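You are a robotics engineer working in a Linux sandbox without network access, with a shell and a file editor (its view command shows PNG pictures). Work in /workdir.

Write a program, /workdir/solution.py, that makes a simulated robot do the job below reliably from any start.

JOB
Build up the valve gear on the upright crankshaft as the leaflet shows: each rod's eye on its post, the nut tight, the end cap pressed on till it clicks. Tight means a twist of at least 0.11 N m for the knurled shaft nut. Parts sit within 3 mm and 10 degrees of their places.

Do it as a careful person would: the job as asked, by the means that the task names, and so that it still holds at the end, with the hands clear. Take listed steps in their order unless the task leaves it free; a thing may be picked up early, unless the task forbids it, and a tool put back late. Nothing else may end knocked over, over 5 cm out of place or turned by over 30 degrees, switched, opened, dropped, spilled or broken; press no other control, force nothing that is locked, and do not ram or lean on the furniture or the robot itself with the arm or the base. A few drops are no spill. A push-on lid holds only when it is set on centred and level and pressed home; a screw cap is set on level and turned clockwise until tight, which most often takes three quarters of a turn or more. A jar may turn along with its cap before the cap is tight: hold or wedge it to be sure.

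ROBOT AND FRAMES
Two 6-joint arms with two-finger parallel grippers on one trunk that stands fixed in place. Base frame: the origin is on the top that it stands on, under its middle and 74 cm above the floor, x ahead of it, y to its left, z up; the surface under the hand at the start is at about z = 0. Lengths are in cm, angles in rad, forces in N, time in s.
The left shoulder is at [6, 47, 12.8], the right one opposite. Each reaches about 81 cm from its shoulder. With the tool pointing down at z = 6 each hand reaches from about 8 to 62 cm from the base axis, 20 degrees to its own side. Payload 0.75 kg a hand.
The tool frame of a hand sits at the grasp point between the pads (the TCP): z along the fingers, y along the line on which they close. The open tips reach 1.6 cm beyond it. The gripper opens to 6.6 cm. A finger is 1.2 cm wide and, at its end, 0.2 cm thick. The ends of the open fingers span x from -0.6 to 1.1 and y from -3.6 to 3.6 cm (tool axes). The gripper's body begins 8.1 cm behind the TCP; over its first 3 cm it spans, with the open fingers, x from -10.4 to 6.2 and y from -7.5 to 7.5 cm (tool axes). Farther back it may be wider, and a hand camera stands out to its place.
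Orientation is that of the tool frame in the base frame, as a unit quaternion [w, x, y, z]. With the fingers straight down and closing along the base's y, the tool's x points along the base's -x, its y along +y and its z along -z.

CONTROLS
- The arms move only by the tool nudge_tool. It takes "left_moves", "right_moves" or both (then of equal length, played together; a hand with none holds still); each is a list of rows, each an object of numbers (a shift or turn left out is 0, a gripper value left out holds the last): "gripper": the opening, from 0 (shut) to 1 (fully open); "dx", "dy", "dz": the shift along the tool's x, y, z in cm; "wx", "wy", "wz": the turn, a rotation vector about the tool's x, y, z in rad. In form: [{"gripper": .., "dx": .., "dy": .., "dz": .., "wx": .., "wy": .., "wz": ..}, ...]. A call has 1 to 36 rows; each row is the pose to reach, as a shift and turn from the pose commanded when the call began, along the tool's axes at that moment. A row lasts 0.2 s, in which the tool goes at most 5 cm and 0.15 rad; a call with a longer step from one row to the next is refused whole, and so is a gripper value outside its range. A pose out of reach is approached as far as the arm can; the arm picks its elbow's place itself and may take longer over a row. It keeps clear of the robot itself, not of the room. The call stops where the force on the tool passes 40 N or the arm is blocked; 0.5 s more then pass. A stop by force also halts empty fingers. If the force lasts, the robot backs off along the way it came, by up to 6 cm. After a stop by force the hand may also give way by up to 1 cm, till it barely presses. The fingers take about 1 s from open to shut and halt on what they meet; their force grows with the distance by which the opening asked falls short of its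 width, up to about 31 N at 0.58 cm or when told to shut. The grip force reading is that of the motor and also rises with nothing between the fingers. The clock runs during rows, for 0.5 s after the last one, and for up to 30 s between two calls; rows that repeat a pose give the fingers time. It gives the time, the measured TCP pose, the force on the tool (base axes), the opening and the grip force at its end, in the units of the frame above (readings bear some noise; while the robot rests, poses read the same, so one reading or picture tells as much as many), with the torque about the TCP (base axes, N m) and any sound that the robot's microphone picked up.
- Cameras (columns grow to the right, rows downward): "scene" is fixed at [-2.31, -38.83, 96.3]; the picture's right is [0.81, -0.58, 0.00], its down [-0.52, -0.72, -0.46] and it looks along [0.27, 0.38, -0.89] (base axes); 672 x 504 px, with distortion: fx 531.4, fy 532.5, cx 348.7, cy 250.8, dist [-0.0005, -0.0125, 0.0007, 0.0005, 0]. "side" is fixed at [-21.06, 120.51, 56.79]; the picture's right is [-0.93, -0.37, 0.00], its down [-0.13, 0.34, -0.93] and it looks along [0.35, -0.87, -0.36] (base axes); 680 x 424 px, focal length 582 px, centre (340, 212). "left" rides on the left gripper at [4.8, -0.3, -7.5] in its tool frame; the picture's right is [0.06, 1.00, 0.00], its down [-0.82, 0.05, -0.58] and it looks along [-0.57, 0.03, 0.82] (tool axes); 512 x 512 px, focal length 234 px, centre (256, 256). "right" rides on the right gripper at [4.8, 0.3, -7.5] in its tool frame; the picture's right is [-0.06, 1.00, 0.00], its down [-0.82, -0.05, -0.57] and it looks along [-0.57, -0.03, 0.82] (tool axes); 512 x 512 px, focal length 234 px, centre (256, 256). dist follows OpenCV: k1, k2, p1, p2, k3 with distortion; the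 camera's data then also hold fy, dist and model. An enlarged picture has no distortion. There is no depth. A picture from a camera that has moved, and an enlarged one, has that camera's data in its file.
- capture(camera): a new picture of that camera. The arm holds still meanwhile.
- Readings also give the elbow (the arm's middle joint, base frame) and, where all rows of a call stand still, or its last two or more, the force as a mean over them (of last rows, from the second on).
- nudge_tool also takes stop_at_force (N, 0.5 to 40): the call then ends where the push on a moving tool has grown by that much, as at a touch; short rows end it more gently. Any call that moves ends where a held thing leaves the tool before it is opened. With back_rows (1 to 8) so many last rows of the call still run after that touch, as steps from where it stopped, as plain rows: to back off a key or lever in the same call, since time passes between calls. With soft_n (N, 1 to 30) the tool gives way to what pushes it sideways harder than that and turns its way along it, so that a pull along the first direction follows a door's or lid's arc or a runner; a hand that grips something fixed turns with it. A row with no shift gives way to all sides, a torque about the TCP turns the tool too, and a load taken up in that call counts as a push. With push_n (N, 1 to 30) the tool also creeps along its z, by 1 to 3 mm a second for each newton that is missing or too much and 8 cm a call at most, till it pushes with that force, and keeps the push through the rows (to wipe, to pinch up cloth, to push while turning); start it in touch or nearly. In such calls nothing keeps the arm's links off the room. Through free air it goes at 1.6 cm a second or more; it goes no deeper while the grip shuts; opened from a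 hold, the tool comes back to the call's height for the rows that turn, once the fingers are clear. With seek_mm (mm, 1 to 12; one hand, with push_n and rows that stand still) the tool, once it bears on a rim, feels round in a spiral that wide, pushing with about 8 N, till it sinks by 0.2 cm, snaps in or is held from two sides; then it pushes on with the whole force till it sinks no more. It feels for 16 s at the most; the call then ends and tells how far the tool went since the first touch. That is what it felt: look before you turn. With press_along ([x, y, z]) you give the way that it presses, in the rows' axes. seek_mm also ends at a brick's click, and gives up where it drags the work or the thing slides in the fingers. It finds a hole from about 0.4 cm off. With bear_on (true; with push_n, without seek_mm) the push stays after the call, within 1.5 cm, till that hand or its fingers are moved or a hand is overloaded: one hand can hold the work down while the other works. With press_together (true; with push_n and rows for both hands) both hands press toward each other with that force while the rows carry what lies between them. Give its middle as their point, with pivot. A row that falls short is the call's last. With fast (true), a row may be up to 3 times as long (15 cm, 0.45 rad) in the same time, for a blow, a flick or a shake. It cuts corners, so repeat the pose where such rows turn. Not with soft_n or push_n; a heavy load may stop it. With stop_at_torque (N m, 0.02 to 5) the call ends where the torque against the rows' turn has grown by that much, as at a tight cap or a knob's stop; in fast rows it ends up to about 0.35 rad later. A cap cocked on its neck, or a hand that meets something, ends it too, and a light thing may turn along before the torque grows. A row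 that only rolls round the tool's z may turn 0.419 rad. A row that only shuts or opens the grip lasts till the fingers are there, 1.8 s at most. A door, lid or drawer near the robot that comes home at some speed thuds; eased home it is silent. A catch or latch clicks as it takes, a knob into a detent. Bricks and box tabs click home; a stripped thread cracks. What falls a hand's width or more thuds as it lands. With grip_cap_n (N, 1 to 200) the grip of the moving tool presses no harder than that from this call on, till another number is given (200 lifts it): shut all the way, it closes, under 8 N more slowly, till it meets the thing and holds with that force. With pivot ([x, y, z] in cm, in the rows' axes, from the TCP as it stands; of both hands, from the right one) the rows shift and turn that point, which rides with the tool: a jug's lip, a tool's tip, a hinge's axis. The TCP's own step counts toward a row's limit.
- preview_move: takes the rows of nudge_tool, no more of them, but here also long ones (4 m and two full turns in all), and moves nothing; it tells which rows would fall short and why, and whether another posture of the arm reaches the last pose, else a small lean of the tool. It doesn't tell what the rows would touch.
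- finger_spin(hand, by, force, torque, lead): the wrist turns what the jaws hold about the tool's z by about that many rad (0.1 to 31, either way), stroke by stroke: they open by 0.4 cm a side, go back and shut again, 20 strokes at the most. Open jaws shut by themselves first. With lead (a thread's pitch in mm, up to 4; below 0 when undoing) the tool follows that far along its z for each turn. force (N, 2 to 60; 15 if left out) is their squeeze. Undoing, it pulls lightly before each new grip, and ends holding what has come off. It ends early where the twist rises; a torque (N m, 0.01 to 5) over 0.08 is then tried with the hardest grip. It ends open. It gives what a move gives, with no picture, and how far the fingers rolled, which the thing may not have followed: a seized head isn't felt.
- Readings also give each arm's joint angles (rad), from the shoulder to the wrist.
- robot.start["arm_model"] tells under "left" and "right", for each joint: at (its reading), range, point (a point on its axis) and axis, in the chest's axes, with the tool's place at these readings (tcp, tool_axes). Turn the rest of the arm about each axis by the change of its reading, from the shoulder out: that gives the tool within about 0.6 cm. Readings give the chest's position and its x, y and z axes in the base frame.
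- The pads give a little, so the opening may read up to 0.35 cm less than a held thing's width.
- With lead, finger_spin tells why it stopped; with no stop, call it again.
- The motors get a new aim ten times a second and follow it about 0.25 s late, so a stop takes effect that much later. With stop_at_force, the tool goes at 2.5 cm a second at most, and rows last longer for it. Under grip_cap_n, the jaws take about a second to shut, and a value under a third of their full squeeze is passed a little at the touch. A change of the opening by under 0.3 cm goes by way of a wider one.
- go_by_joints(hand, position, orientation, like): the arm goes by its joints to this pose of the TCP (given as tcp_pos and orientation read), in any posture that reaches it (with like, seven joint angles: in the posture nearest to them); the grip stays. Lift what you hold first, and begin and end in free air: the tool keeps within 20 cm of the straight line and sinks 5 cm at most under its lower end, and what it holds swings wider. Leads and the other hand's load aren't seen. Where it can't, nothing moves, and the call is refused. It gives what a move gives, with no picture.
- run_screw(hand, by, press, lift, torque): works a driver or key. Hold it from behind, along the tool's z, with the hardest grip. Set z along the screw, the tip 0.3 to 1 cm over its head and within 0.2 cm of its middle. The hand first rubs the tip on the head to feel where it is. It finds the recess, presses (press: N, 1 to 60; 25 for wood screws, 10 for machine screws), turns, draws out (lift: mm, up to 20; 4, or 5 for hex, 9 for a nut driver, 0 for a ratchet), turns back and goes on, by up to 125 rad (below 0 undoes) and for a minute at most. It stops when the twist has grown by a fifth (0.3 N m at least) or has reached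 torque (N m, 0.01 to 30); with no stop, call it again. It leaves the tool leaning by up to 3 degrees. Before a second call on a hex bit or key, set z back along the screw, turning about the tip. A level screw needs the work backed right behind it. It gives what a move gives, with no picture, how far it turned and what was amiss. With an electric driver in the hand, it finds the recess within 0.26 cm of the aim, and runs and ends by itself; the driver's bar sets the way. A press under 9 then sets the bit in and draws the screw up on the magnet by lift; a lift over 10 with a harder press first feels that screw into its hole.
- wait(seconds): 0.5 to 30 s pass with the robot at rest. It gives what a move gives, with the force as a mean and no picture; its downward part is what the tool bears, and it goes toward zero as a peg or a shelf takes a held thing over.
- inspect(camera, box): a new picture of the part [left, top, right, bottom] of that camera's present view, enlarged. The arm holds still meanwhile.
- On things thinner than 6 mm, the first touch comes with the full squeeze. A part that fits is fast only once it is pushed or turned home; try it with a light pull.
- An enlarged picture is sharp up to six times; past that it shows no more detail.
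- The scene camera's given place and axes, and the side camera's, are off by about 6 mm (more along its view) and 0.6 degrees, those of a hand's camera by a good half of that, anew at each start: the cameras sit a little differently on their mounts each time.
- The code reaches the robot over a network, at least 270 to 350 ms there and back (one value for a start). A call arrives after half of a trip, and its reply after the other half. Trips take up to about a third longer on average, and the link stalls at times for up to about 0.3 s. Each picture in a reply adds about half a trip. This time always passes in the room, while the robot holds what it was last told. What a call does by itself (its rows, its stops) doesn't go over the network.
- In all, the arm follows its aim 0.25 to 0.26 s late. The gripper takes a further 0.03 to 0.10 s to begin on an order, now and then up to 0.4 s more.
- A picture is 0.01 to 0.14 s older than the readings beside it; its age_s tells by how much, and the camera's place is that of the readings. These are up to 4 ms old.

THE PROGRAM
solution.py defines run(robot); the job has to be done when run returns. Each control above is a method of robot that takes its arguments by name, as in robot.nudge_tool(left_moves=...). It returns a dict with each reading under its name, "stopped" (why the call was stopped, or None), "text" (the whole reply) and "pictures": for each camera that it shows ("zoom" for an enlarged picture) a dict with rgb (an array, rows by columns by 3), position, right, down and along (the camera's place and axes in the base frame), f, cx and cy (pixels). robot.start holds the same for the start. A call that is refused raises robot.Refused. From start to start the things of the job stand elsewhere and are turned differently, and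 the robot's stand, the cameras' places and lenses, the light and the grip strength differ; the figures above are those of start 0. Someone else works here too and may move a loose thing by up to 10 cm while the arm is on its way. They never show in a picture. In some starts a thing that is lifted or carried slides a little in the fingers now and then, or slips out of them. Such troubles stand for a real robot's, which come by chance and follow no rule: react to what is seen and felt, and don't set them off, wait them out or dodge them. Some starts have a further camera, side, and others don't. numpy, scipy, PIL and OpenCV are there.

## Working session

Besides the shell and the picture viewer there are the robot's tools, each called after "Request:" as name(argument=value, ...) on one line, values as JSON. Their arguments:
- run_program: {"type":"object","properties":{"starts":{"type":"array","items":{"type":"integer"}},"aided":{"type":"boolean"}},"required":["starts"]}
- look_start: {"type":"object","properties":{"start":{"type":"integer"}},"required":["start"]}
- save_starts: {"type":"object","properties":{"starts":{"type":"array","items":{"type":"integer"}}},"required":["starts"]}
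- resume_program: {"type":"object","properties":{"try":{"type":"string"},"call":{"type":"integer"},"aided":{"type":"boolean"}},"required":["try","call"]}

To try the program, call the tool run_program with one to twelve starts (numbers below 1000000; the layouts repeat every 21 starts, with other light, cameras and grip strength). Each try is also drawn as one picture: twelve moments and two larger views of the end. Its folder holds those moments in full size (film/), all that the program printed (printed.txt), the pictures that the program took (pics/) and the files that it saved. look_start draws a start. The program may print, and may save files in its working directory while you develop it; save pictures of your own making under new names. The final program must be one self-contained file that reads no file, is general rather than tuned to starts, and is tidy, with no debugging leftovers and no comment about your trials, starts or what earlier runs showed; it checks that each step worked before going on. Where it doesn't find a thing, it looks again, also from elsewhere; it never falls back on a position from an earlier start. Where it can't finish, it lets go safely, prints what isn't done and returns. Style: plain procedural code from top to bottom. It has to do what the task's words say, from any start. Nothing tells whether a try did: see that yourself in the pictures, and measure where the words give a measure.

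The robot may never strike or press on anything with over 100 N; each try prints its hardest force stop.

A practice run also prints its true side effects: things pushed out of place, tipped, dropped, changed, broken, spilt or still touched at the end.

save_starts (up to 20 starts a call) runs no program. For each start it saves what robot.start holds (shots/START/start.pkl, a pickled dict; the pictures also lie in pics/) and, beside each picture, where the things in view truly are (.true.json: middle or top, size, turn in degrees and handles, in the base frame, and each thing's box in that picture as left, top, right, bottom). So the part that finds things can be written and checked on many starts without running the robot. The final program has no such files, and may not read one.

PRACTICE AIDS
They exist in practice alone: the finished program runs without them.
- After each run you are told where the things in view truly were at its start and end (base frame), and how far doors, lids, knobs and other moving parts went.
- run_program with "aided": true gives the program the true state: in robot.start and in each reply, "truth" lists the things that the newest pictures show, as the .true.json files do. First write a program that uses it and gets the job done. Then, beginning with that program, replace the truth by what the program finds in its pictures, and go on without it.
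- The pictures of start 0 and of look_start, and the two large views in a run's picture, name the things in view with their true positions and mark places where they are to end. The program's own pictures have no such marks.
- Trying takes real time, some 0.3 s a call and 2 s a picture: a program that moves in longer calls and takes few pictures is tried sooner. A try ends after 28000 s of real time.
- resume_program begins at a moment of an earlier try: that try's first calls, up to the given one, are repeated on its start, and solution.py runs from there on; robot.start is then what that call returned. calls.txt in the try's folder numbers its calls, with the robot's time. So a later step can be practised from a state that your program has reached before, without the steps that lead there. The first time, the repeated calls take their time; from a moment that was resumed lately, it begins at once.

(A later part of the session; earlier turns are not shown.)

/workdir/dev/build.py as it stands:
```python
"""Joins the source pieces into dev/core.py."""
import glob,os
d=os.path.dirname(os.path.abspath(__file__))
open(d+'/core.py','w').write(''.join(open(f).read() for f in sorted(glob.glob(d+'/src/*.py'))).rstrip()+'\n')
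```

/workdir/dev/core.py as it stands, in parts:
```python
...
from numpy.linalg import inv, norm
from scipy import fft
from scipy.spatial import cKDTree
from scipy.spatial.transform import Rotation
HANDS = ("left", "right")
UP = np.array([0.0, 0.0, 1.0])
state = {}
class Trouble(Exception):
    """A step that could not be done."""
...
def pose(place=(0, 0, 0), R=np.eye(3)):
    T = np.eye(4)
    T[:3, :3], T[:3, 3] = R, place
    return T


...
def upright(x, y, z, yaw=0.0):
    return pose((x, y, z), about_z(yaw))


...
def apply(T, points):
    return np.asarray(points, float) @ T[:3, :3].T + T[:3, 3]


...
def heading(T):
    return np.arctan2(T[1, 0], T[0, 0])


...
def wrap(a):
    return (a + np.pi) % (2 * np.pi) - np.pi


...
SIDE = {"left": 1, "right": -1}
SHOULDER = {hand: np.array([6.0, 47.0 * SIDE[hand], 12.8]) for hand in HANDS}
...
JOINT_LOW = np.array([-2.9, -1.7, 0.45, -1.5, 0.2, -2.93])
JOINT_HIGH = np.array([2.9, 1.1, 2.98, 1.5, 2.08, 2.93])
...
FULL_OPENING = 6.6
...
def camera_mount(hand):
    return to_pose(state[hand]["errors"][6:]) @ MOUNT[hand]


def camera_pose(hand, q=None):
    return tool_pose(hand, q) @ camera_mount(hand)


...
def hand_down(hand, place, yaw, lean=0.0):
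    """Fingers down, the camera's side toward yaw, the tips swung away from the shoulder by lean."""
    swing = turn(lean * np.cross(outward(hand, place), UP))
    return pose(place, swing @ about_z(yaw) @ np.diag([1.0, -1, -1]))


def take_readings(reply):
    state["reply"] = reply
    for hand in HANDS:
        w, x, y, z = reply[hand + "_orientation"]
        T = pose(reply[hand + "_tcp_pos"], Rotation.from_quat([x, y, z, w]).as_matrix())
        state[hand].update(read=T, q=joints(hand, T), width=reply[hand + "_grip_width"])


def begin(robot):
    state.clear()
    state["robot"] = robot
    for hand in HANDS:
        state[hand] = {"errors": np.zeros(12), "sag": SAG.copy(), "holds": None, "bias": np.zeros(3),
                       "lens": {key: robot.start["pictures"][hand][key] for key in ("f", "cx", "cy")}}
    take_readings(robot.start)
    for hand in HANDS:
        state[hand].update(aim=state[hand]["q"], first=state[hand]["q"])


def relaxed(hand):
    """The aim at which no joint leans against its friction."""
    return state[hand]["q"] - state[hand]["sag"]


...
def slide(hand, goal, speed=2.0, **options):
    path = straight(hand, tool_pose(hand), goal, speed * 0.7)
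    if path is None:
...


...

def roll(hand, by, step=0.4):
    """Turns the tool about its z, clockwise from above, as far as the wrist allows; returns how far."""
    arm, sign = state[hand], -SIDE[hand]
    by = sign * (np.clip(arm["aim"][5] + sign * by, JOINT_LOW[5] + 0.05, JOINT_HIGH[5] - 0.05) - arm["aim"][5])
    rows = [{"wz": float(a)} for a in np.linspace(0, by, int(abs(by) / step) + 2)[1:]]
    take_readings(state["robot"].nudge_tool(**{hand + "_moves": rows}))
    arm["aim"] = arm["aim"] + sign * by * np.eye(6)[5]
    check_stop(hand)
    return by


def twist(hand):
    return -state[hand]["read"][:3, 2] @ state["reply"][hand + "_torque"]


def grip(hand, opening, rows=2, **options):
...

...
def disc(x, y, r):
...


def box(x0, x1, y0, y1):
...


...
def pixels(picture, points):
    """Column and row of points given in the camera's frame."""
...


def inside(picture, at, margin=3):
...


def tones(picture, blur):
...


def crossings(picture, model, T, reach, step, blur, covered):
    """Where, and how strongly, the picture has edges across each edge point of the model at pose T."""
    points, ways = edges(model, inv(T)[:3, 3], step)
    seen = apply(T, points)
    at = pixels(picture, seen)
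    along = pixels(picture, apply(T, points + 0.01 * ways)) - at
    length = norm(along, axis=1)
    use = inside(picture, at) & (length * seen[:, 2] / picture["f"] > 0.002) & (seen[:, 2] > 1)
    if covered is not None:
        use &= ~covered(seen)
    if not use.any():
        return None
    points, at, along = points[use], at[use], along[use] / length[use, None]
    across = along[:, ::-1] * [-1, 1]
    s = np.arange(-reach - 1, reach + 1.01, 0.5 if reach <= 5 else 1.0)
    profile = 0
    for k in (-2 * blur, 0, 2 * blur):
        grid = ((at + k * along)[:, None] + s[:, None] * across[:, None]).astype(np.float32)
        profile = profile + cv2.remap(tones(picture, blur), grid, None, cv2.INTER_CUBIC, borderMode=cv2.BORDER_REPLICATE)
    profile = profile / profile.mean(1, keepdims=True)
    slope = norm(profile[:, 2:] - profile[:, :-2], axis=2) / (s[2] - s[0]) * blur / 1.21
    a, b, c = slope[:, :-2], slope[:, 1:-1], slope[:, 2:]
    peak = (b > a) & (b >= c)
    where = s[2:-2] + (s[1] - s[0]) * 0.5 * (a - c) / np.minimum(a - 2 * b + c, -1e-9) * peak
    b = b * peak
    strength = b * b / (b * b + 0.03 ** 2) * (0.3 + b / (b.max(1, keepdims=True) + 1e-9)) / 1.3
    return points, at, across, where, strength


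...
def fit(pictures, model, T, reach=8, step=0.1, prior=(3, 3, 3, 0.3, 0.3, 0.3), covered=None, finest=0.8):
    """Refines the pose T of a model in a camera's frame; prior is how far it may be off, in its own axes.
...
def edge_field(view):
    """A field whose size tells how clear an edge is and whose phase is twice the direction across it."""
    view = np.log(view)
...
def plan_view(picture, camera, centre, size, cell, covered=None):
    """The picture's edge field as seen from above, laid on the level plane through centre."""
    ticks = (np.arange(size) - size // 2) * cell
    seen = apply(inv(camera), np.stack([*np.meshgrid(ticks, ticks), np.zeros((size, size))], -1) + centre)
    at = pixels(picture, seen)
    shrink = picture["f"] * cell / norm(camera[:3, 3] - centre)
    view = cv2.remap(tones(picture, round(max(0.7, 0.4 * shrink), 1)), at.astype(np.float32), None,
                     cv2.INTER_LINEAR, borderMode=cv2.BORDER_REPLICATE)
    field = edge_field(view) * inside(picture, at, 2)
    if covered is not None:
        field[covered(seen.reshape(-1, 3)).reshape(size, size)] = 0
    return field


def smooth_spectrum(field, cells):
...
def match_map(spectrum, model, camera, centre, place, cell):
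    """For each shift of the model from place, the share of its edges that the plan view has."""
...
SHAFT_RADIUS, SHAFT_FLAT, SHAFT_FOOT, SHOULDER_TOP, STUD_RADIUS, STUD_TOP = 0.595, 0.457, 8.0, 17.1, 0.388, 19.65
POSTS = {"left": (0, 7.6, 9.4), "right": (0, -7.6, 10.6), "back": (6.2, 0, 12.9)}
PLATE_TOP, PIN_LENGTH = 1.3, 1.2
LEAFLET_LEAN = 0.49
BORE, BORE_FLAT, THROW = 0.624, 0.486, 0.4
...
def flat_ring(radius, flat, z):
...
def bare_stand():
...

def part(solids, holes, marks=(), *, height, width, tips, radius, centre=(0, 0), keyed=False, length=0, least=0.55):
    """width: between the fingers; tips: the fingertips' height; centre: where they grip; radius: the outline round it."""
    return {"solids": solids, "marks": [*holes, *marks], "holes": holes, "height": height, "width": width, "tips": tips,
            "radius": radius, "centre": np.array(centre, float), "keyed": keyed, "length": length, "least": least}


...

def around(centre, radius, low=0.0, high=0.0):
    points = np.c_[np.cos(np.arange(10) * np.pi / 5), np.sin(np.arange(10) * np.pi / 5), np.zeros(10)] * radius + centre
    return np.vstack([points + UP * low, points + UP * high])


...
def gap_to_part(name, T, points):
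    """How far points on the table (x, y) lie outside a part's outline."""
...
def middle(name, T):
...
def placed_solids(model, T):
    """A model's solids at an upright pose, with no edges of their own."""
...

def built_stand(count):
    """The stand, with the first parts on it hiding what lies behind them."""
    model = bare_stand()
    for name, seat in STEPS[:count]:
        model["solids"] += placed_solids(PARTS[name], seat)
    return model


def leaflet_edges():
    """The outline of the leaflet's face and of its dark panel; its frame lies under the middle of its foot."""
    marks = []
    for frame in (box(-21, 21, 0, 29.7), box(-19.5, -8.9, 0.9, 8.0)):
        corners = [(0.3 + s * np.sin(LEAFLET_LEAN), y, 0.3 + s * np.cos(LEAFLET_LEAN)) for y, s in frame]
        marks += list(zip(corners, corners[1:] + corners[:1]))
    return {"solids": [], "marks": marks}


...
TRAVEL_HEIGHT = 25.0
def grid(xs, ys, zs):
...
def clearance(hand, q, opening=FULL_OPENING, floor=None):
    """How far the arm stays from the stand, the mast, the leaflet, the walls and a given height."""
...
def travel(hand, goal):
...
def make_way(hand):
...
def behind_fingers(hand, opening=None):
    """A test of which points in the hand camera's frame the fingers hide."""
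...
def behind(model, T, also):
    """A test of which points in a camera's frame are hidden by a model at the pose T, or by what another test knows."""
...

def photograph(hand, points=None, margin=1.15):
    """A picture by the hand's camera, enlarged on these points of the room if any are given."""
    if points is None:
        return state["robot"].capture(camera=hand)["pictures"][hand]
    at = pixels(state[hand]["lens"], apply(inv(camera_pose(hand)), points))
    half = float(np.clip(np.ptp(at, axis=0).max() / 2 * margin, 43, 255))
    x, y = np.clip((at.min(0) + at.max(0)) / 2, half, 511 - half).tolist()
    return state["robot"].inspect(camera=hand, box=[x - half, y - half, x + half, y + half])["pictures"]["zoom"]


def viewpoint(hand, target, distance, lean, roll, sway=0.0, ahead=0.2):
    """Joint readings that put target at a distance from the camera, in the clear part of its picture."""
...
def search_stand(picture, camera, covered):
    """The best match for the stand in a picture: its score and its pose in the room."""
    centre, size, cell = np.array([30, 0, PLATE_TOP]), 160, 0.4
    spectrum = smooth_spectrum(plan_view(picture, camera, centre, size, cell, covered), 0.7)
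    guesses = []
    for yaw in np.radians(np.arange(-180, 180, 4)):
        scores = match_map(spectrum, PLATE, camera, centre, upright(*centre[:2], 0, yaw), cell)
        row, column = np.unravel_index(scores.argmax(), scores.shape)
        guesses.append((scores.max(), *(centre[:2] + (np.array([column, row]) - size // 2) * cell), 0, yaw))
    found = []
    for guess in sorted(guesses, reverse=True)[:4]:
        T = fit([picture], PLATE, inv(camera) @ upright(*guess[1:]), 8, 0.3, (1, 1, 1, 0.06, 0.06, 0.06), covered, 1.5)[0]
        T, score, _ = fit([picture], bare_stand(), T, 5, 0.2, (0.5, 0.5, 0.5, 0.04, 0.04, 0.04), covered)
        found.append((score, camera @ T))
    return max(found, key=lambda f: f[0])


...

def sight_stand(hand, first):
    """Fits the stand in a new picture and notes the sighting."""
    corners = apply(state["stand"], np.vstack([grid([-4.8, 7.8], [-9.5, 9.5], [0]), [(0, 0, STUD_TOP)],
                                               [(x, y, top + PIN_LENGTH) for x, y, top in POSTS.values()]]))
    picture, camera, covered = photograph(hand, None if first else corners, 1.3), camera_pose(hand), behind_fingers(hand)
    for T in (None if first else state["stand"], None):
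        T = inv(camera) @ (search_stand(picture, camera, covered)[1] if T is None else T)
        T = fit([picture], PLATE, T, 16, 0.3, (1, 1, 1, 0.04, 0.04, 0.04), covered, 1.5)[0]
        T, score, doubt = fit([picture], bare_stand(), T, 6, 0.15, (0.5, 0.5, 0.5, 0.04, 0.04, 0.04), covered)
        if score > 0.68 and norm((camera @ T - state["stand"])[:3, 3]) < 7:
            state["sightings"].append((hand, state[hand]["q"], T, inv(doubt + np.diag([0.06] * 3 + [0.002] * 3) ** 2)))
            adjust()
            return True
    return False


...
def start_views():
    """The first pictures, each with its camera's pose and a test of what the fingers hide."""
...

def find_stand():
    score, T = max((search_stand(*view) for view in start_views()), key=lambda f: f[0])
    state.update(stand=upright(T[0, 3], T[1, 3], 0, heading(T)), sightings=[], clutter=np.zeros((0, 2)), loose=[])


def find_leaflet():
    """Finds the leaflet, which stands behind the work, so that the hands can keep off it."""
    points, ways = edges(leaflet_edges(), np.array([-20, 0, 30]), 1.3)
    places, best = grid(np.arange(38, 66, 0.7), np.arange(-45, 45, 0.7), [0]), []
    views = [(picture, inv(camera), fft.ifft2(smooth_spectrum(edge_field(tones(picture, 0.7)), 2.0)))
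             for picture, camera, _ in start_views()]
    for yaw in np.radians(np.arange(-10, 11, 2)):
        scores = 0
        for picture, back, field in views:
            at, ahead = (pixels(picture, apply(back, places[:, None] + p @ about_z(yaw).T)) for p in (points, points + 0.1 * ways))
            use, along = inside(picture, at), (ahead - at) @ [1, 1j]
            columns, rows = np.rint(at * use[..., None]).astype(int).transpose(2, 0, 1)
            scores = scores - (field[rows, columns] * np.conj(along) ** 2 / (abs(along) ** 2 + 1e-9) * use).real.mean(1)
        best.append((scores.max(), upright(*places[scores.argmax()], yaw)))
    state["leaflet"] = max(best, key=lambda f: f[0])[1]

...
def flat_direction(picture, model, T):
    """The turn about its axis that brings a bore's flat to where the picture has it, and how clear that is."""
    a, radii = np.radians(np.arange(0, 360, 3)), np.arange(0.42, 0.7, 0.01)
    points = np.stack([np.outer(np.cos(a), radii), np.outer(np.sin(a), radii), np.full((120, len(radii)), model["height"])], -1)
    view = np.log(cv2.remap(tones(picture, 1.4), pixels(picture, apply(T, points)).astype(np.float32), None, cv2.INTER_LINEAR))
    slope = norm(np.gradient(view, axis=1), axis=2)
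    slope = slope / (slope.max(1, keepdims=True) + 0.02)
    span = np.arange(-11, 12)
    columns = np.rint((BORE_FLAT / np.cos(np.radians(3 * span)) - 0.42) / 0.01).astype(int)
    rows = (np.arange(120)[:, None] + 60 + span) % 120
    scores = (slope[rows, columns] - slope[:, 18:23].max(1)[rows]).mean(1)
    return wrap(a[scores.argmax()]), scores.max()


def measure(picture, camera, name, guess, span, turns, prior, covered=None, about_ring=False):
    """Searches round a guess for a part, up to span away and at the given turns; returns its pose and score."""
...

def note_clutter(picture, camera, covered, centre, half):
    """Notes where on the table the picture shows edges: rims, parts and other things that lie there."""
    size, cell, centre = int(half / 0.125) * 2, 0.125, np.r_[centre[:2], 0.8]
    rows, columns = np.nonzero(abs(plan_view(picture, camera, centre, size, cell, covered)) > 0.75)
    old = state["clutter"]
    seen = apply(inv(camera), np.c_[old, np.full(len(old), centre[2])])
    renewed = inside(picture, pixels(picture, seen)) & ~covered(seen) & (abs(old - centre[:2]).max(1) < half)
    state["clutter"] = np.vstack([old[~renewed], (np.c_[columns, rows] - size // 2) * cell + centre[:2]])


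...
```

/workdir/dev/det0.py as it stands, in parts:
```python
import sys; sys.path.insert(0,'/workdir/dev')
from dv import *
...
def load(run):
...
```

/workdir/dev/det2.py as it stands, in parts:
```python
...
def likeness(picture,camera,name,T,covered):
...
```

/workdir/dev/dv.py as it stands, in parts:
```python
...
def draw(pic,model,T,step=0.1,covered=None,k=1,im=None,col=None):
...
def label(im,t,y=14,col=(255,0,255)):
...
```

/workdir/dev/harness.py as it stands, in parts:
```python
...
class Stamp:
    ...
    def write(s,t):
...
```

View /tmp/a.png

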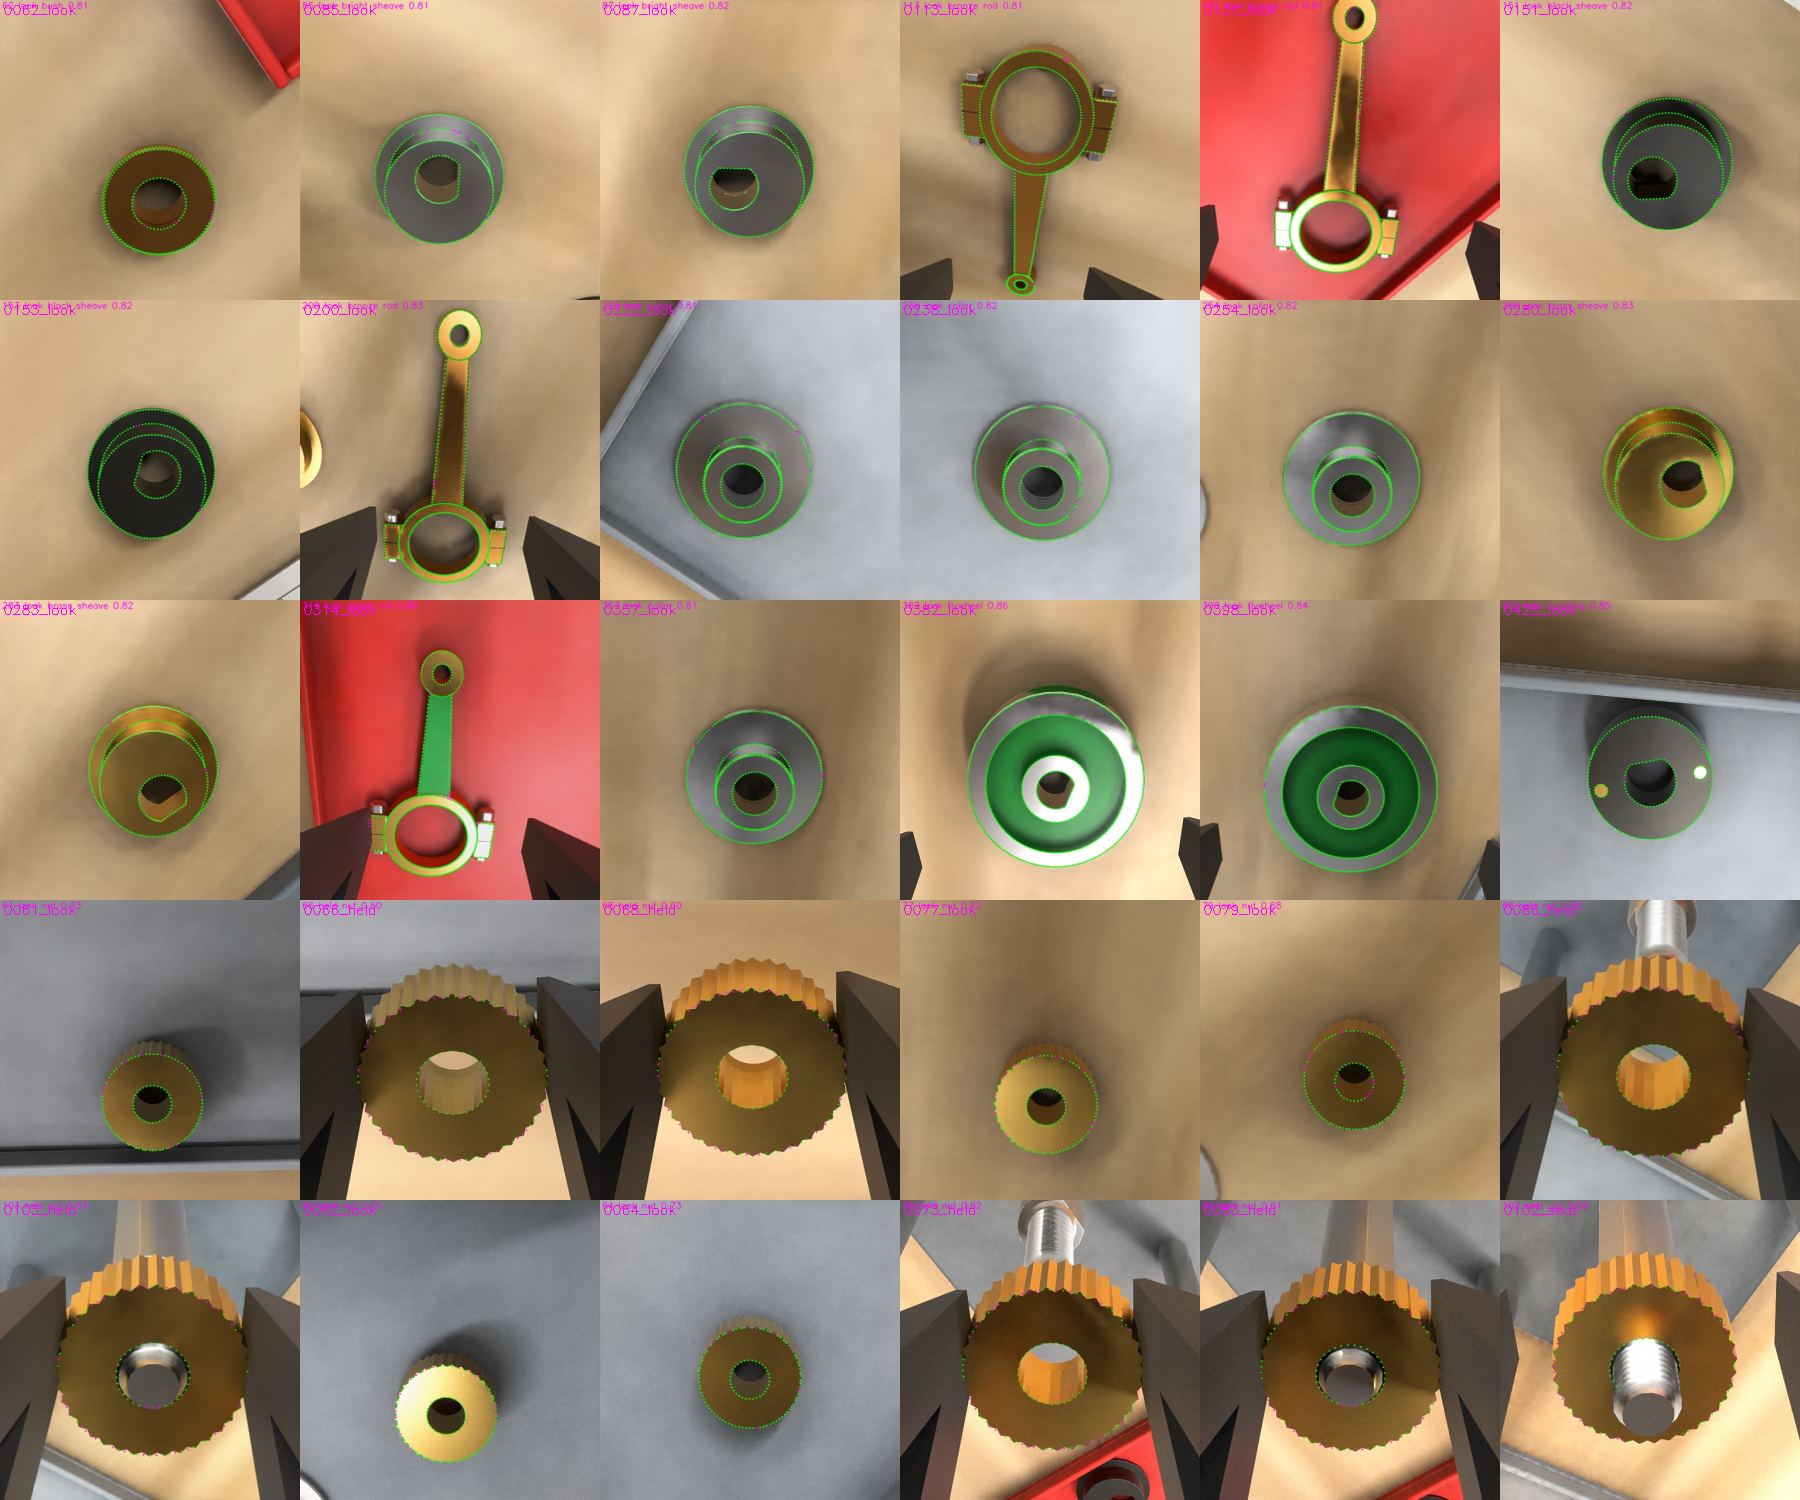

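```bash
cd /workdir; cat > dev/ed.py <<'E'
import os
D='/workdir/dev/src/'
def path(f): return D+[n for n in os.listdir(D) if n.startswith(f+'_')][0]
def sub(f,a,b,n=1):
    f=path(f); s=open(f).read(); assert s.count(a)==n,(f,a,s.count(a)); open(f,'w').write(s.replace(a,b))
def span(f,a,b,new):
    f=path(f); s=open(f).read(); i=s.index(a); j=s.index(b,i) if b else len(s); open(f,'w').write(s[:i]+new+s[j:])
E
python3 - <<'E'
import sys; sys.path.insert(0,'/workdir/dev')
from ed import *
sub('a','from scipy import fft\n','from scipy import fft, ndimage\n')
span('d','def part(','def around(','''def part(solids, marks, *, height, width, tips, radius, rings, colours, face=0.87, centre=(0, 0), keyed=False, length=0,
         lead=0.0, least=0.55):
    """width: between the fingers; tips: the fingertips' height; centre: where they grip; radius: the outline round it;
    rings: a height and the circles there by which it is spotted; face: the radius at which its colour shows;
    lead: its head start over parts that look like a piece of it; least: the share of its edges that a fit must find."""
    return {"solids": solids, "marks": marks, "height": height, "width": width, "tips": tips, "radius": radius,
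            "rings": rings, "colours": colours.split(), "face": face, "centre": np.array(centre, float), "keyed": keyed,
            "length": length, "lead": lead, "least": least}


def sheave(x, y, colours):
    return part([(disc(x, y, 1.75), 0, 0.2, "t"), (disc(x, y, 1.4), 0.2, 1.2, "tbs")], flat_ring(BORE, BORE_FLAT, 1.2),
                height=1.2, width=2.8, tips=0.45, radius=1.75, rings=(1.2, 1.4), colours=colours, centre=(x, y), keyed=True)


def rod(length, colours):
    shank = np.array([[1.7, -0.575], [length - 0.5, -0.343], [length - 0.5, 0.343], [1.7, 0.575]])
    solids = [(disc(0, 0, 1.8), 0, 0.9, "t"), (disc(length, 0, 0.64), 0, 0.9, "t"), (shank, 0.1, 0.8, "t"),
              (box(-0.77, 0.77, 1.5, 2.37), 0.1, 0.86, "t"), (box(-0.77, 0.77, -2.37, -1.5), 0.1, 0.86, "t")]
    return part(solids, [(0, 0, 1.42, 0.9), (length, 0, 0.288, 0.9)], height=0.9, width=1.05, tips=0.2, radius=length - 2.2,
                rings=(0.9, 1.8, 1.42), colours=colours, centre=(3.0, 0), keyed=True, length=length)


PARTS = {
    "bush": part([(disc(0, 0, 0.95), 0, 0.95, ""), (disc(0, 0, 1.3), 0.95, 1.16, "t"), (disc(0, 0, 1.26), 1.16, 1.2, "t")],
                 [(0, 0, 0.62, 1.2)], height=1.2, width=2.6, tips=0.5, radius=1.3, rings=(1.2, 1.28, 0.62), colours="gold glare"),
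    "bright sheave": sheave(0, THROW, "grey glare"),
    "black sheave": sheave(0, -THROW, "dark grey"),
    "brass sheave": sheave(THROW, 0, "gold glare"),
    "bronze rod": rod(7.2, "gold glare"),
    "green rod": rod(5.8, "green"),
    "collar": part([(disc(0, 0, 1.975), 0, 0.2, "t"), (disc(0, 0, 1.11), 0.2, 1.06, "tbs"), (disc(0, 0, 1.07), 1.06, 1.1, "t")],
                   [(0, 0, BORE, 1.1)], height=1.1, width=2.2, tips=0.42, radius=2.0, rings=(0.2, 1.975),
                   colours="grey dark glare", lead=0.12),
    "flywheel": part([(disc(0, 0, 2.83), 0, 1.4, "t")], flat_ring(BORE, BORE_FLAT, 1.4) + [(0, 0, 2.255, 1.4), (0, 0, 1.107, 1.4)],
                     height=1.4, width=5.7, tips=0.45, radius=2.85, rings=(1.4, 2.83, 2.255), colours="green", face=1.7,
                     keyed=True, lead=0.2),
    "coupling": part([(disc(0, 0, 1.5), 0, 1.0, "ts")],
                     flat_ring(BORE, BORE_FLAT, 1.0) + [(0, 1.225, 0.162, 1.0), (0, -1.225, 0.162, 1.0)],
                     height=1.0, width=3.0, tips=0.3, radius=1.5, rings=(1.0, 1.5, 0.62), colours="dark grey", keyed=True),
    "nut": part([(disc(0, 0, 1.122), 0, 1.2, "t")], [(0, 0, 0.43, 1.2)], height=1.2, width=2.25, tips=0.4, radius=1.15,
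                rings=(1.2, 1.11, 0.43), colours="gold glare", face=0.75, least=0.4),
    "cap": part([(disc(0, 0, 0.81), 0, 0.7, "ts"), (disc(0, 0, 0.72), 0.7, 1.15, "")], [(0, 0, 0.658, 1.3)], height=1.6,
                width=1.6, tips=0.25, radius=0.8, rings=(0.8, 0.8), colours="gold glare", face=0.45, lead=-0.05),
}
SHEAVES = ("bright sheave", "brass sheave", "black sheave")

# The leaflet's steps: each part and its pose on the stand.
STEPS = [("bush", upright(0, 0, 8.0)),
         ("bright sheave", upright(0, 0, 9.2)),
         ("bronze rod", upright(0, THROW, 9.4, np.pi / 2)),
         ("black sheave", upright(0, 0, 10.4)),
         ("bronze rod", upright(0, -THROW, 10.6, -np.pi / 2)),
         ("collar", upright(0, 0, 11.6)),
         ("brass sheave", upright(0, 0, 12.7)),
         ("green rod", upright(THROW, 0, 12.9)),
         ("collar", upright(0, 0, 13.9)),
         ("flywheel", upright(0, 0, 15.0)),
         ("coupling", upright(0, 0, 16.4)),
         ("nut", upright(0, 0, 17.45)),
         ("cap", upright(0, 0, 18.85))]


''')
span('d','def built_stand','def leaflet_edges','''def built_stand():
    """The stand, with the parts that are on it hiding what lies behind them."""
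    model = bare_stand()
    for name, seat in STEPS[:state["built"]]:
        model["solids"] += placed_solids(PARTS[name], seat)
    return model


''')
sub('b','    state["robot"] = robot\n','    state.update(robot=robot, built=0, sightings=[], clutter=np.zeros((0, 2)), loose=[], shunned=[], lost=None)\n')
span('b','def roll(','def twist','''def roll(hand, by, step=0.4, **options):
    """Turns the tool about its z, clockwise from above, as far as the wrist allows; returns how far."""
    arm, sign = state[hand], -SIDE[hand]
    before = arm["q"][5]
    by = sign * (np.clip(arm["aim"][5] + sign * by, JOINT_LOW[5] + 0.05, JOINT_HIGH[5] - 0.05) - arm["aim"][5])
    rows = [{"wz": float(a)} for a in np.linspace(0, by, int(abs(by) / step) + 2)[1:]]
    take_readings(state["robot"].nudge_tool(**{hand + "_moves": rows}, **options))
    arm["aim"] = relaxed(hand) if state["reply"]["stopped"] else arm["aim"] + sign * by * np.eye(6)[5]
    return sign * (arm["q"][5] - before)


''')
sub('f','def photograph(','''def behind_hand(hand):
    """A test of which points in the hand camera's frame the fingers, or the part in them, hide."""
    name = state[hand]["holds"]
    return behind(PARTS[name], inv(camera_mount(hand)) @ state[hand]["held"], behind_fingers(hand)) if name else behind_fingers(hand)


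def behind_work(hand):
    """A test of which points in the hand camera's frame the hand, the stand or the leaflet hides."""
    camera, normal = camera_pose(hand), np.array([np.cos(LEAFLET_LEAN), 0, -np.sin(LEAFLET_LEAN)])
    nearer = behind({"solids": built_stand()["solids"][1:]}, inv(camera) @ state["stand"], behind_hand(hand))
    T = inv(state["leaflet"]) @ camera

    def covered(seen):
        points, eye = apply(T, seen), T[:3, 3]
        through = eye + (points - eye) * (eye @ normal / ((eye - points) @ normal + 1e-9))[:, None]
        return nearer(seen) | ((points @ normal > 0) & (abs(through[:, 1]) < 21) & (through[:, 2] < 26.5))
    return covered


def photograph(''')
sub('f','fit([picture], bare_stand(), T, 5,','fit([picture], built_stand(), T, 5,')
span('f','def sight_stand','    for T in (None if first','''def stand_corners():
    return apply(state["stand"], np.vstack([grid([-4.8, 7.8], [-9.5, 9.5], [0]), [(0, 0, STUD_TOP)],
                                            [(x, y, top + PIN_LENGTH) for x, y, top in POSTS.values()]]))


def sight_stand(hand, first):
    """Fits the stand in a new picture and notes the sighting."""
    picture, camera, covered = photograph(hand, None if first else stand_corners(), 1.3), camera_pose(hand), behind_fingers(hand)
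''')
span('f','def find_stand','def find_leaflet','''def find_stand():
    """Finds the stand in the first pictures, or else in new ones from higher up."""
    views = start_views()
    for hand, yaw in zip(HANDS * 3, (0, 0, 0.8, -0.8, -0.8, 0.8)):
        score, T = max((search_stand(*view) for view in views), key=lambda f: f[0])
        print('stand score %.2f'%score)
        if score > 0.62:
            state["stand"] = upright(T[0, 3], T[1, 3], 0, heading(T))
            return
        slide(hand, hand_down(hand, (28, 18 * SIDE[hand], TRAVEL_HEIGHT + 1), np.pi + yaw, 0.15))
        views = [(photograph(hand), camera_pose(hand), behind_fingers(hand))]
    raise Trouble("the stand is not found")


''')
sub('g','''    view = np.log(cv2.remap(tones(picture, 1.4), pixels(picture, apply(T, points)).astype(np.float32), None, cv2.INTER_LINEAR))
''','''    view = np.log(tones_at(picture, apply(T, points), 1.4))
''')
sub('c','def crossings(','''def tones_at(picture, points, blur):
    at = pixels(picture, points).astype(np.float32)
    return cv2.remap(tones(picture, blur), at, None, cv2.INTER_LINEAR, borderMode=cv2.BORDER_REPLICATE)


def crossings(''')
sub('c','''    at = pixels(picture, seen)
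    shrink = picture["f"] * cell / norm(camera[:3, 3] - centre)
    view = cv2.remap(tones(picture, round(max(0.7, 0.4 * shrink), 1)), at.astype(np.float32), None,
                     cv2.INTER_LINEAR, borderMode=cv2.BORDER_REPLICATE)
    field = edge_field(view) * inside(picture, at, 2)
    if covered is not None:
        field[covered(seen.reshape(-1, 3)).reshape(size, size)] = 0
''','''    shrink = picture["f"] * cell / norm(camera[:3, 3] - centre)
    field = edge_field(tones_at(picture, seen, round(max(0.7, 0.4 * shrink), 1))) * inside(picture, pixels(picture, seen), 2)
    if covered is not None:
        marked = abs(field) > 0.12
        field[marked] *= ~covered(seen[marked])
''')
span('g','def note_clutter','','''def likeness(picture, camera, name, T, covered):
    """The share of a part's edges that the picture has in their place and direction."""
    model, local, size, cell = PARTS[name], inv(T) @ camera, 160, 0.07
    centre = np.r_[model["centre"], model["height"]]
    spectrum = smooth_spectrum(plan_view(picture, local, centre, size, cell, covered), 0.5)
    return match_map(spectrum, model, local, centre, np.eye(4), cell)[size // 2, size // 2]


def colour_of(picture, camera, name, T):
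    model = PARTS[name]
    points = grid(np.linspace(2.4, 4.6, 6), [-0.15, 0.15], [0.8]) if model["length"] else around(UP * model["height"], model["face"])
    r, g, b = np.median(tones_at(picture, apply(inv(camera) @ T, points)[None], 0.7)[0], 0) - 25
    if g > 1.25 * r + 8:
        return "green"
    return "glare" if min(r, g) > 220 else "gold" if r - b > 0.19 * (r + b) + 8 else "dark" if r < 70 else "grey"


def renamed(item, name):
    """The same sheave, taken for one whose flat lies another way."""
    old, new = (complex(*PARTS[n]["centre"]) for n in (item["name"], name))
    return {**item, "name": name, "pose": item["pose"] @ upright(0, 0, 0, np.angle(old / new))}


def overlap(a, b):
    return any(gap_to_part(p["name"], p["pose"], middle(q["name"], q["pose"])[None, :2])[0] < 0.2 for p, q in ((a, b), (b, a)))


def floor_at(point):
    x, y, _ = apply(inv(state["stand"]), point)
    return PLATE_TOP if -4.8 < x < 7.8 and abs(y) < 9.5 else 0.2


def ring_candidates(picture, camera, covered, centre, half):
    """Places where the picture has the circles of some part, the clearest first."""
    size, cell, eye = 32 * int(half / 1.6 + 3), 0.1, camera[:3, 3]
    plane = np.r_[centre[:2], floor_at(centre) + 1]
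    spectrum, found = smooth_spectrum(plan_view(picture, camera, plane, size, cell, covered), 0.6), []
    for name in [name for name in PARTS if name not in SHEAVES[1:]]:
        z, *radii = PARTS[name]["rings"]
        scale = (eye[2] - plane[2]) / (eye[2] - plane[2] + 1 - z)
        scores = match_map(spectrum, {"solids": [], "marks": [(0, 0, r * scale, 0) for r in radii]}, camera, plane, pose(plane), cell)
        for row, column in zip(*np.nonzero((scores == ndimage.maximum_filter(scores, 15)) & (scores > 0.38))):
            ray = plane + np.array([column - size // 2, row - size // 2, 0]) * cell - eye
            floor = floor_at(eye + ray)
            place = np.r_[(eye + ray * (floor + z - eye[2]) / ray[2])[:2], floor]
            found.append((scores[row, column] + PARTS[name]["lead"], name, place))
    return sorted(found, key=lambda f: -f[0])[:40]


def spot_parts(picture, camera, covered, centre, half):
    """The loose parts that a picture shows round centre."""
    found = []
    for promise, name, place in ring_candidates(picture, camera, covered, centre, half):
        model, is_rod = PARTS[name], PARTS[name]["length"] > 0
        if any(other["score"] > promise + 0.1 and gap_to_part(other["name"], other["pose"], place[None, :2])[0] < 0 for other in found):
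            continue
        guess = pose(place - np.r_[model["centre"], 0] * (not is_rod))
        T, _ = measure(picture, camera, name, guess, 0.5, np.radians(np.arange(0, 360, 5 if is_rod else 20)),
                       (0.3, 0.3, 0.25, 0.01, 0.01, 0.1), covered, is_rod)
        colour = colour_of(picture, camera, name, T)
        item = {"name": name, "pose": upright(*T[:3, 3], heading(T)), "sure": False}
        if name in SHEAVES:
            item = renamed(item, next((other for other in SHEAVES if colour in PARTS[other]["colours"]), name))
        match = likeness(picture, camera, name, T, covered) - 0.2 * (colour not in PARTS[item["name"]]["colours"])
        if match > 0.48:
            found = with_part(found, {**item, "score": match + model["lead"]})
    return found


def with_part(items, item):
    """The list with item in place of weaker sightings at its place."""
    rivals = [other for other in items if overlap(other, item)]
    if any(other["sure"] > item["sure"] or other["sure"] == item["sure"] and other["score"] > item["score"] for other in rivals):
        return items
    return [other for other in items if not overlap(other, item)] + [item]


def forget(item):
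    state["loose"] = [other for other in state["loose"] if other is not item]


def note_clutter(picture, camera, covered, centre, half):
    """Notes where on the table the picture shows edges: rims, parts and other things that lie there."""
    size, cell, centre = int(half / 0.125) * 2, 0.125, np.r_[centre[:2], 0.8]
    rows, columns = np.nonzero(abs(plan_view(picture, camera, centre, size, cell, covered)) > 0.75)
    old = state["clutter"]
    seen = apply(inv(camera), np.c_[old, np.full(len(old), centre[2])])
    renewed = inside(picture, pixels(picture, seen)) & ~covered(seen) & (abs(old - centre[:2]).max(1) < half)
    state["clutter"] = np.vstack([old[~renewed], (np.c_[columns, rows] - size // 2) * cell + centre[:2]])


def overlook(target, turned=0.0, half=14):
    """Brings a hand's camera over a place on the table and notes what lies round it."""
    views = []
    for hand in HANDS:
        for lean in (0, 0.2, -0.25, 0.4, -0.5, 0.6):
            for roll_by in (0, 0.8, -0.8):
                q = viewpoint(hand, target, 32, lean, roll_by + turned, 0, 0.12)
                if q is not None and clearance(hand, q, floor=15) > 2.5:
                    views.append((abs(lean) + 0.1 * abs(roll_by) + 0.01 * norm(target - SHOULDER[hand]), hand, q))
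    if not views:
        return
    _, hand, q = min(views, key=lambda view: view[0])
    make_way(hand)
    if state[hand]["width"] < FULL_OPENING - 0.3:
        grip(hand, FULL_OPENING)
    travel(hand, q)
    view = photograph(hand, around(target, half), 1.0), camera_pose(hand), behind_work(hand)
    note_clutter(*view, target, half)
    items = spot_parts(*view, target, half)
    note_survey(hand,view,target,items)
    for item in items:
        state["loose"] = with_part(state["loose"], item)


def table_places(shift=0.0):
    """Places from which the pictures cover all that the hands can reach."""
    return [np.array([x - shift, y + shift, 0.5]) for row, y in enumerate(np.arange(-33.5, 39, 18)) for x in (15, 33, 51)[::(-1) ** row]]


def best_sighting(name):
    """The likeliest loose part of that name; a sheave that has not been seen from close by may be any sheave."""
    items = [item for item in state["loose"] if item["name"] == name or name in SHEAVES and item["name"] in SHEAVES and not item["sure"]]
    return max(items, key=lambda item: (item["name"] == name, item["score"]), default=None)


def find(name):
    """A sighting of a loose part. Where there is none, looks near where it was lost, then everywhere, twice."""
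    lost, state["lost"] = state["lost"], None
    shifts = [] if lost is None else [(0, 0), (7, 7), (-7, 7), (-7, -7), (7, -7)]
    views = [(np.r_[lost[:2] + shift, 0.5], 0) for shift in shifts]
    views += [(place, 1.0) for place in table_places()] + [(place, -1.0) for place in table_places(6)]
    for place, turned in views:
        if best_sighting(name):
            break
        overlook(place, turned)
    if not best_sighting(name):
        raise Trouble("the %s is not found" % name)
    return best_sighting(name)
''')
E
cat >> dev/dev_tools.py <<'E'
def note_survey(hand,view,target,items):
    p,cam,cov=view; n=state['robot'].n-1; os.makedirs('notes',exist_ok=True); im=p['rgb'][:,:,::-1].copy()
    for it in items:
        im=dv.draw(p,PARTS[it['name']],inv(cam)@it['pose'],0.25,cov,im=im); u=pixels(p,apply(inv(cam),middle(it['name'],it['pose'])))
        cv2.putText(im,'%s %.2f'%(it['name'],it['score']),(int(u[0])-40,int(u[1])-22),0,.5,(255,0,255),1,cv2.LINE_AA)
    cv2.imwrite(f'notes/{n:04d}_survey.jpg',dv.label(im,f'{n} {hand} {target[:2].round()}'))
    with open('surveys.pkl','ab') as f: pickle.dump(dict(n=n,hand=hand,pic={k:a for k,a in p.items() if isinstance(k,str)},cam=cam,target=target,q=state[hand]['q'],width=state[hand]['width'],built=state['built'],truth=state['robot'].latest.get('truth')),f)
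core.note_survey=note_survey
E
python3 dev/build.py; cat > dev/det3.py <<'E'
import sys; sys.path.insert(0,'/workdir/dev')
from det0 import *
for run in sys.argv[1:]:
    S=load(run); true=state['loose']; state['built']=0; got=[]; t0=time.time()
    for s in S:
        h=s['hand']; state[h]['width']=6.6; state[h]['holds']=None
        core.camera_pose=lambda hand,q=None: s['cam']
        for it in spot_parts(s['pic'],s['cam'],behind_work(h),np.r_[s['target'],0.5],14): got=with_part(got,it)
    out=[]
    for it in true:
        m=[g for g in got if norm((middle(g['name'],g['pose'])-middle(it['name'],it['pose']))[:2])<1.3]
        got=[g for g in got if all(g is not x for x in m)]
        out.append('%s:'%it['name'][:6]+','.join(('' if g['name']==it['name'] else 'WRONG '+g['name'])+'%.2f'%g['score']+('' if not PARTS[it['name']]['keyed'] or abs(wrap(heading(g['pose'])-heading(it['pose'])))<0.2 else '@') for g in m))
    print(run[5:],'%.0fs'%(time.time()-t0),' '.join(out),'| extra',[(g['name'],round(float(g['score']),2),g['pose'][:2,3].round()) for g in got])
E
export OMP_NUM_THREADS=1 OPENBLAS_NUM_THREADS=1
(python3 dev/det3.py runs/012_start{0,4,10} runs/014_start0 & python3 dev/det3.py runs/012_start{12,14,18} runs/014_start10; wait) 2>&1
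```

```text
012_start12 11s bush:0.94 bright:0.62 bronze:0.84 black :0.81@ bronze:0.77 collar:0.80 brass :0.75 green : collar:0.73 flywhe:1.09 coupli:0.79 nut:0.78 cap:0.78 | extra [('bush', 0.64, array([56., 19.]))]
012_start14 17s bush:0.91 bright:0.77 bronze:0.78 black :WRONG bright sheave0.79@ bronze:0.79 collar:0.87 brass :0.68@ green :0.83 collar:0.79 flywhe:1.17 coupli:0.66@ nut:0.94 cap:0.73 | extra []
012_start18 15s bush:0.93 bright:0.70 bronze: black :0.79@ bronze:0.84 collar:0.86 brass :WRONG bright sheave0.79@ green : collar:0.83 flywhe:1.16 coupli:0.85 nut:0.93 cap:0.54 | extra [('bush', 0.75, array([55., 21.])), ('bush', 0.76, array([40., 40.])), ('cap', 0.66, array([40., 35.]))]
014_start10 14s bush:0.88 bright:0.84 bronze: black :0.86 bronze:0.83 collar:0.75 brass :0.75 green :0.77 collar:0.74 flywhe:0.92 coupli:0.86 nut:0.94 cap:0.71 | extra [('bush', 0.8, array([32., 13.])), ('cap', 0.52, array([36., 18.]))]
012_start0 14s bush:0.88 bright:0.74 bronze: black :0.87 bronze:0.79 collar:0.87 brass :0.71 green : collar:0.78 flywhe:1.15 coupli:0.84 nut:0.94 cap:0.74 | extra [('bush', 0.75, array([41., 42.])), ('bush', 0.76, array([53., 23.])), ('cap', 0.69, array([41., 36.]))]
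012_start4 15s bush:0.88 bright:0.80 bronze:0.82 black :0.76@ bronze:0.80 collar:0.86 brass :0.78 green :0.75 collar:0.74 flywhe:1.15 coupli:0.86 nut:0.91 cap:0.74 | extra []
012_start10 13s bush:0.90 bright:0.84 bronze: black :0.85 bronze:0.83 collar:0.78 brass :0.74@ green :0.78 collar:0.74 flywhe:0.91 coupli:0.85 nut:0.93 cap:0.73 | extra [('bush', 0.79, array([32., 12.])), ('cap', 0.51, array([36., 18.]))]
014_start0 17s bush:0.88 bright:0.72 bronze: black :0.85 bronze:0.78 collar:0.85 brass :0.71 green : collar:0.78 flywhe:1.17 coupli:0.82 nut:0.94 cap:0.75 | extra [('bush', 0.77, array([53., 23.])), ('cap', 0.5, array([59., 26.])), ('bush', 0.76, array([41., 42.])), ('cap', 0.67, array([41., 36.]))]
```

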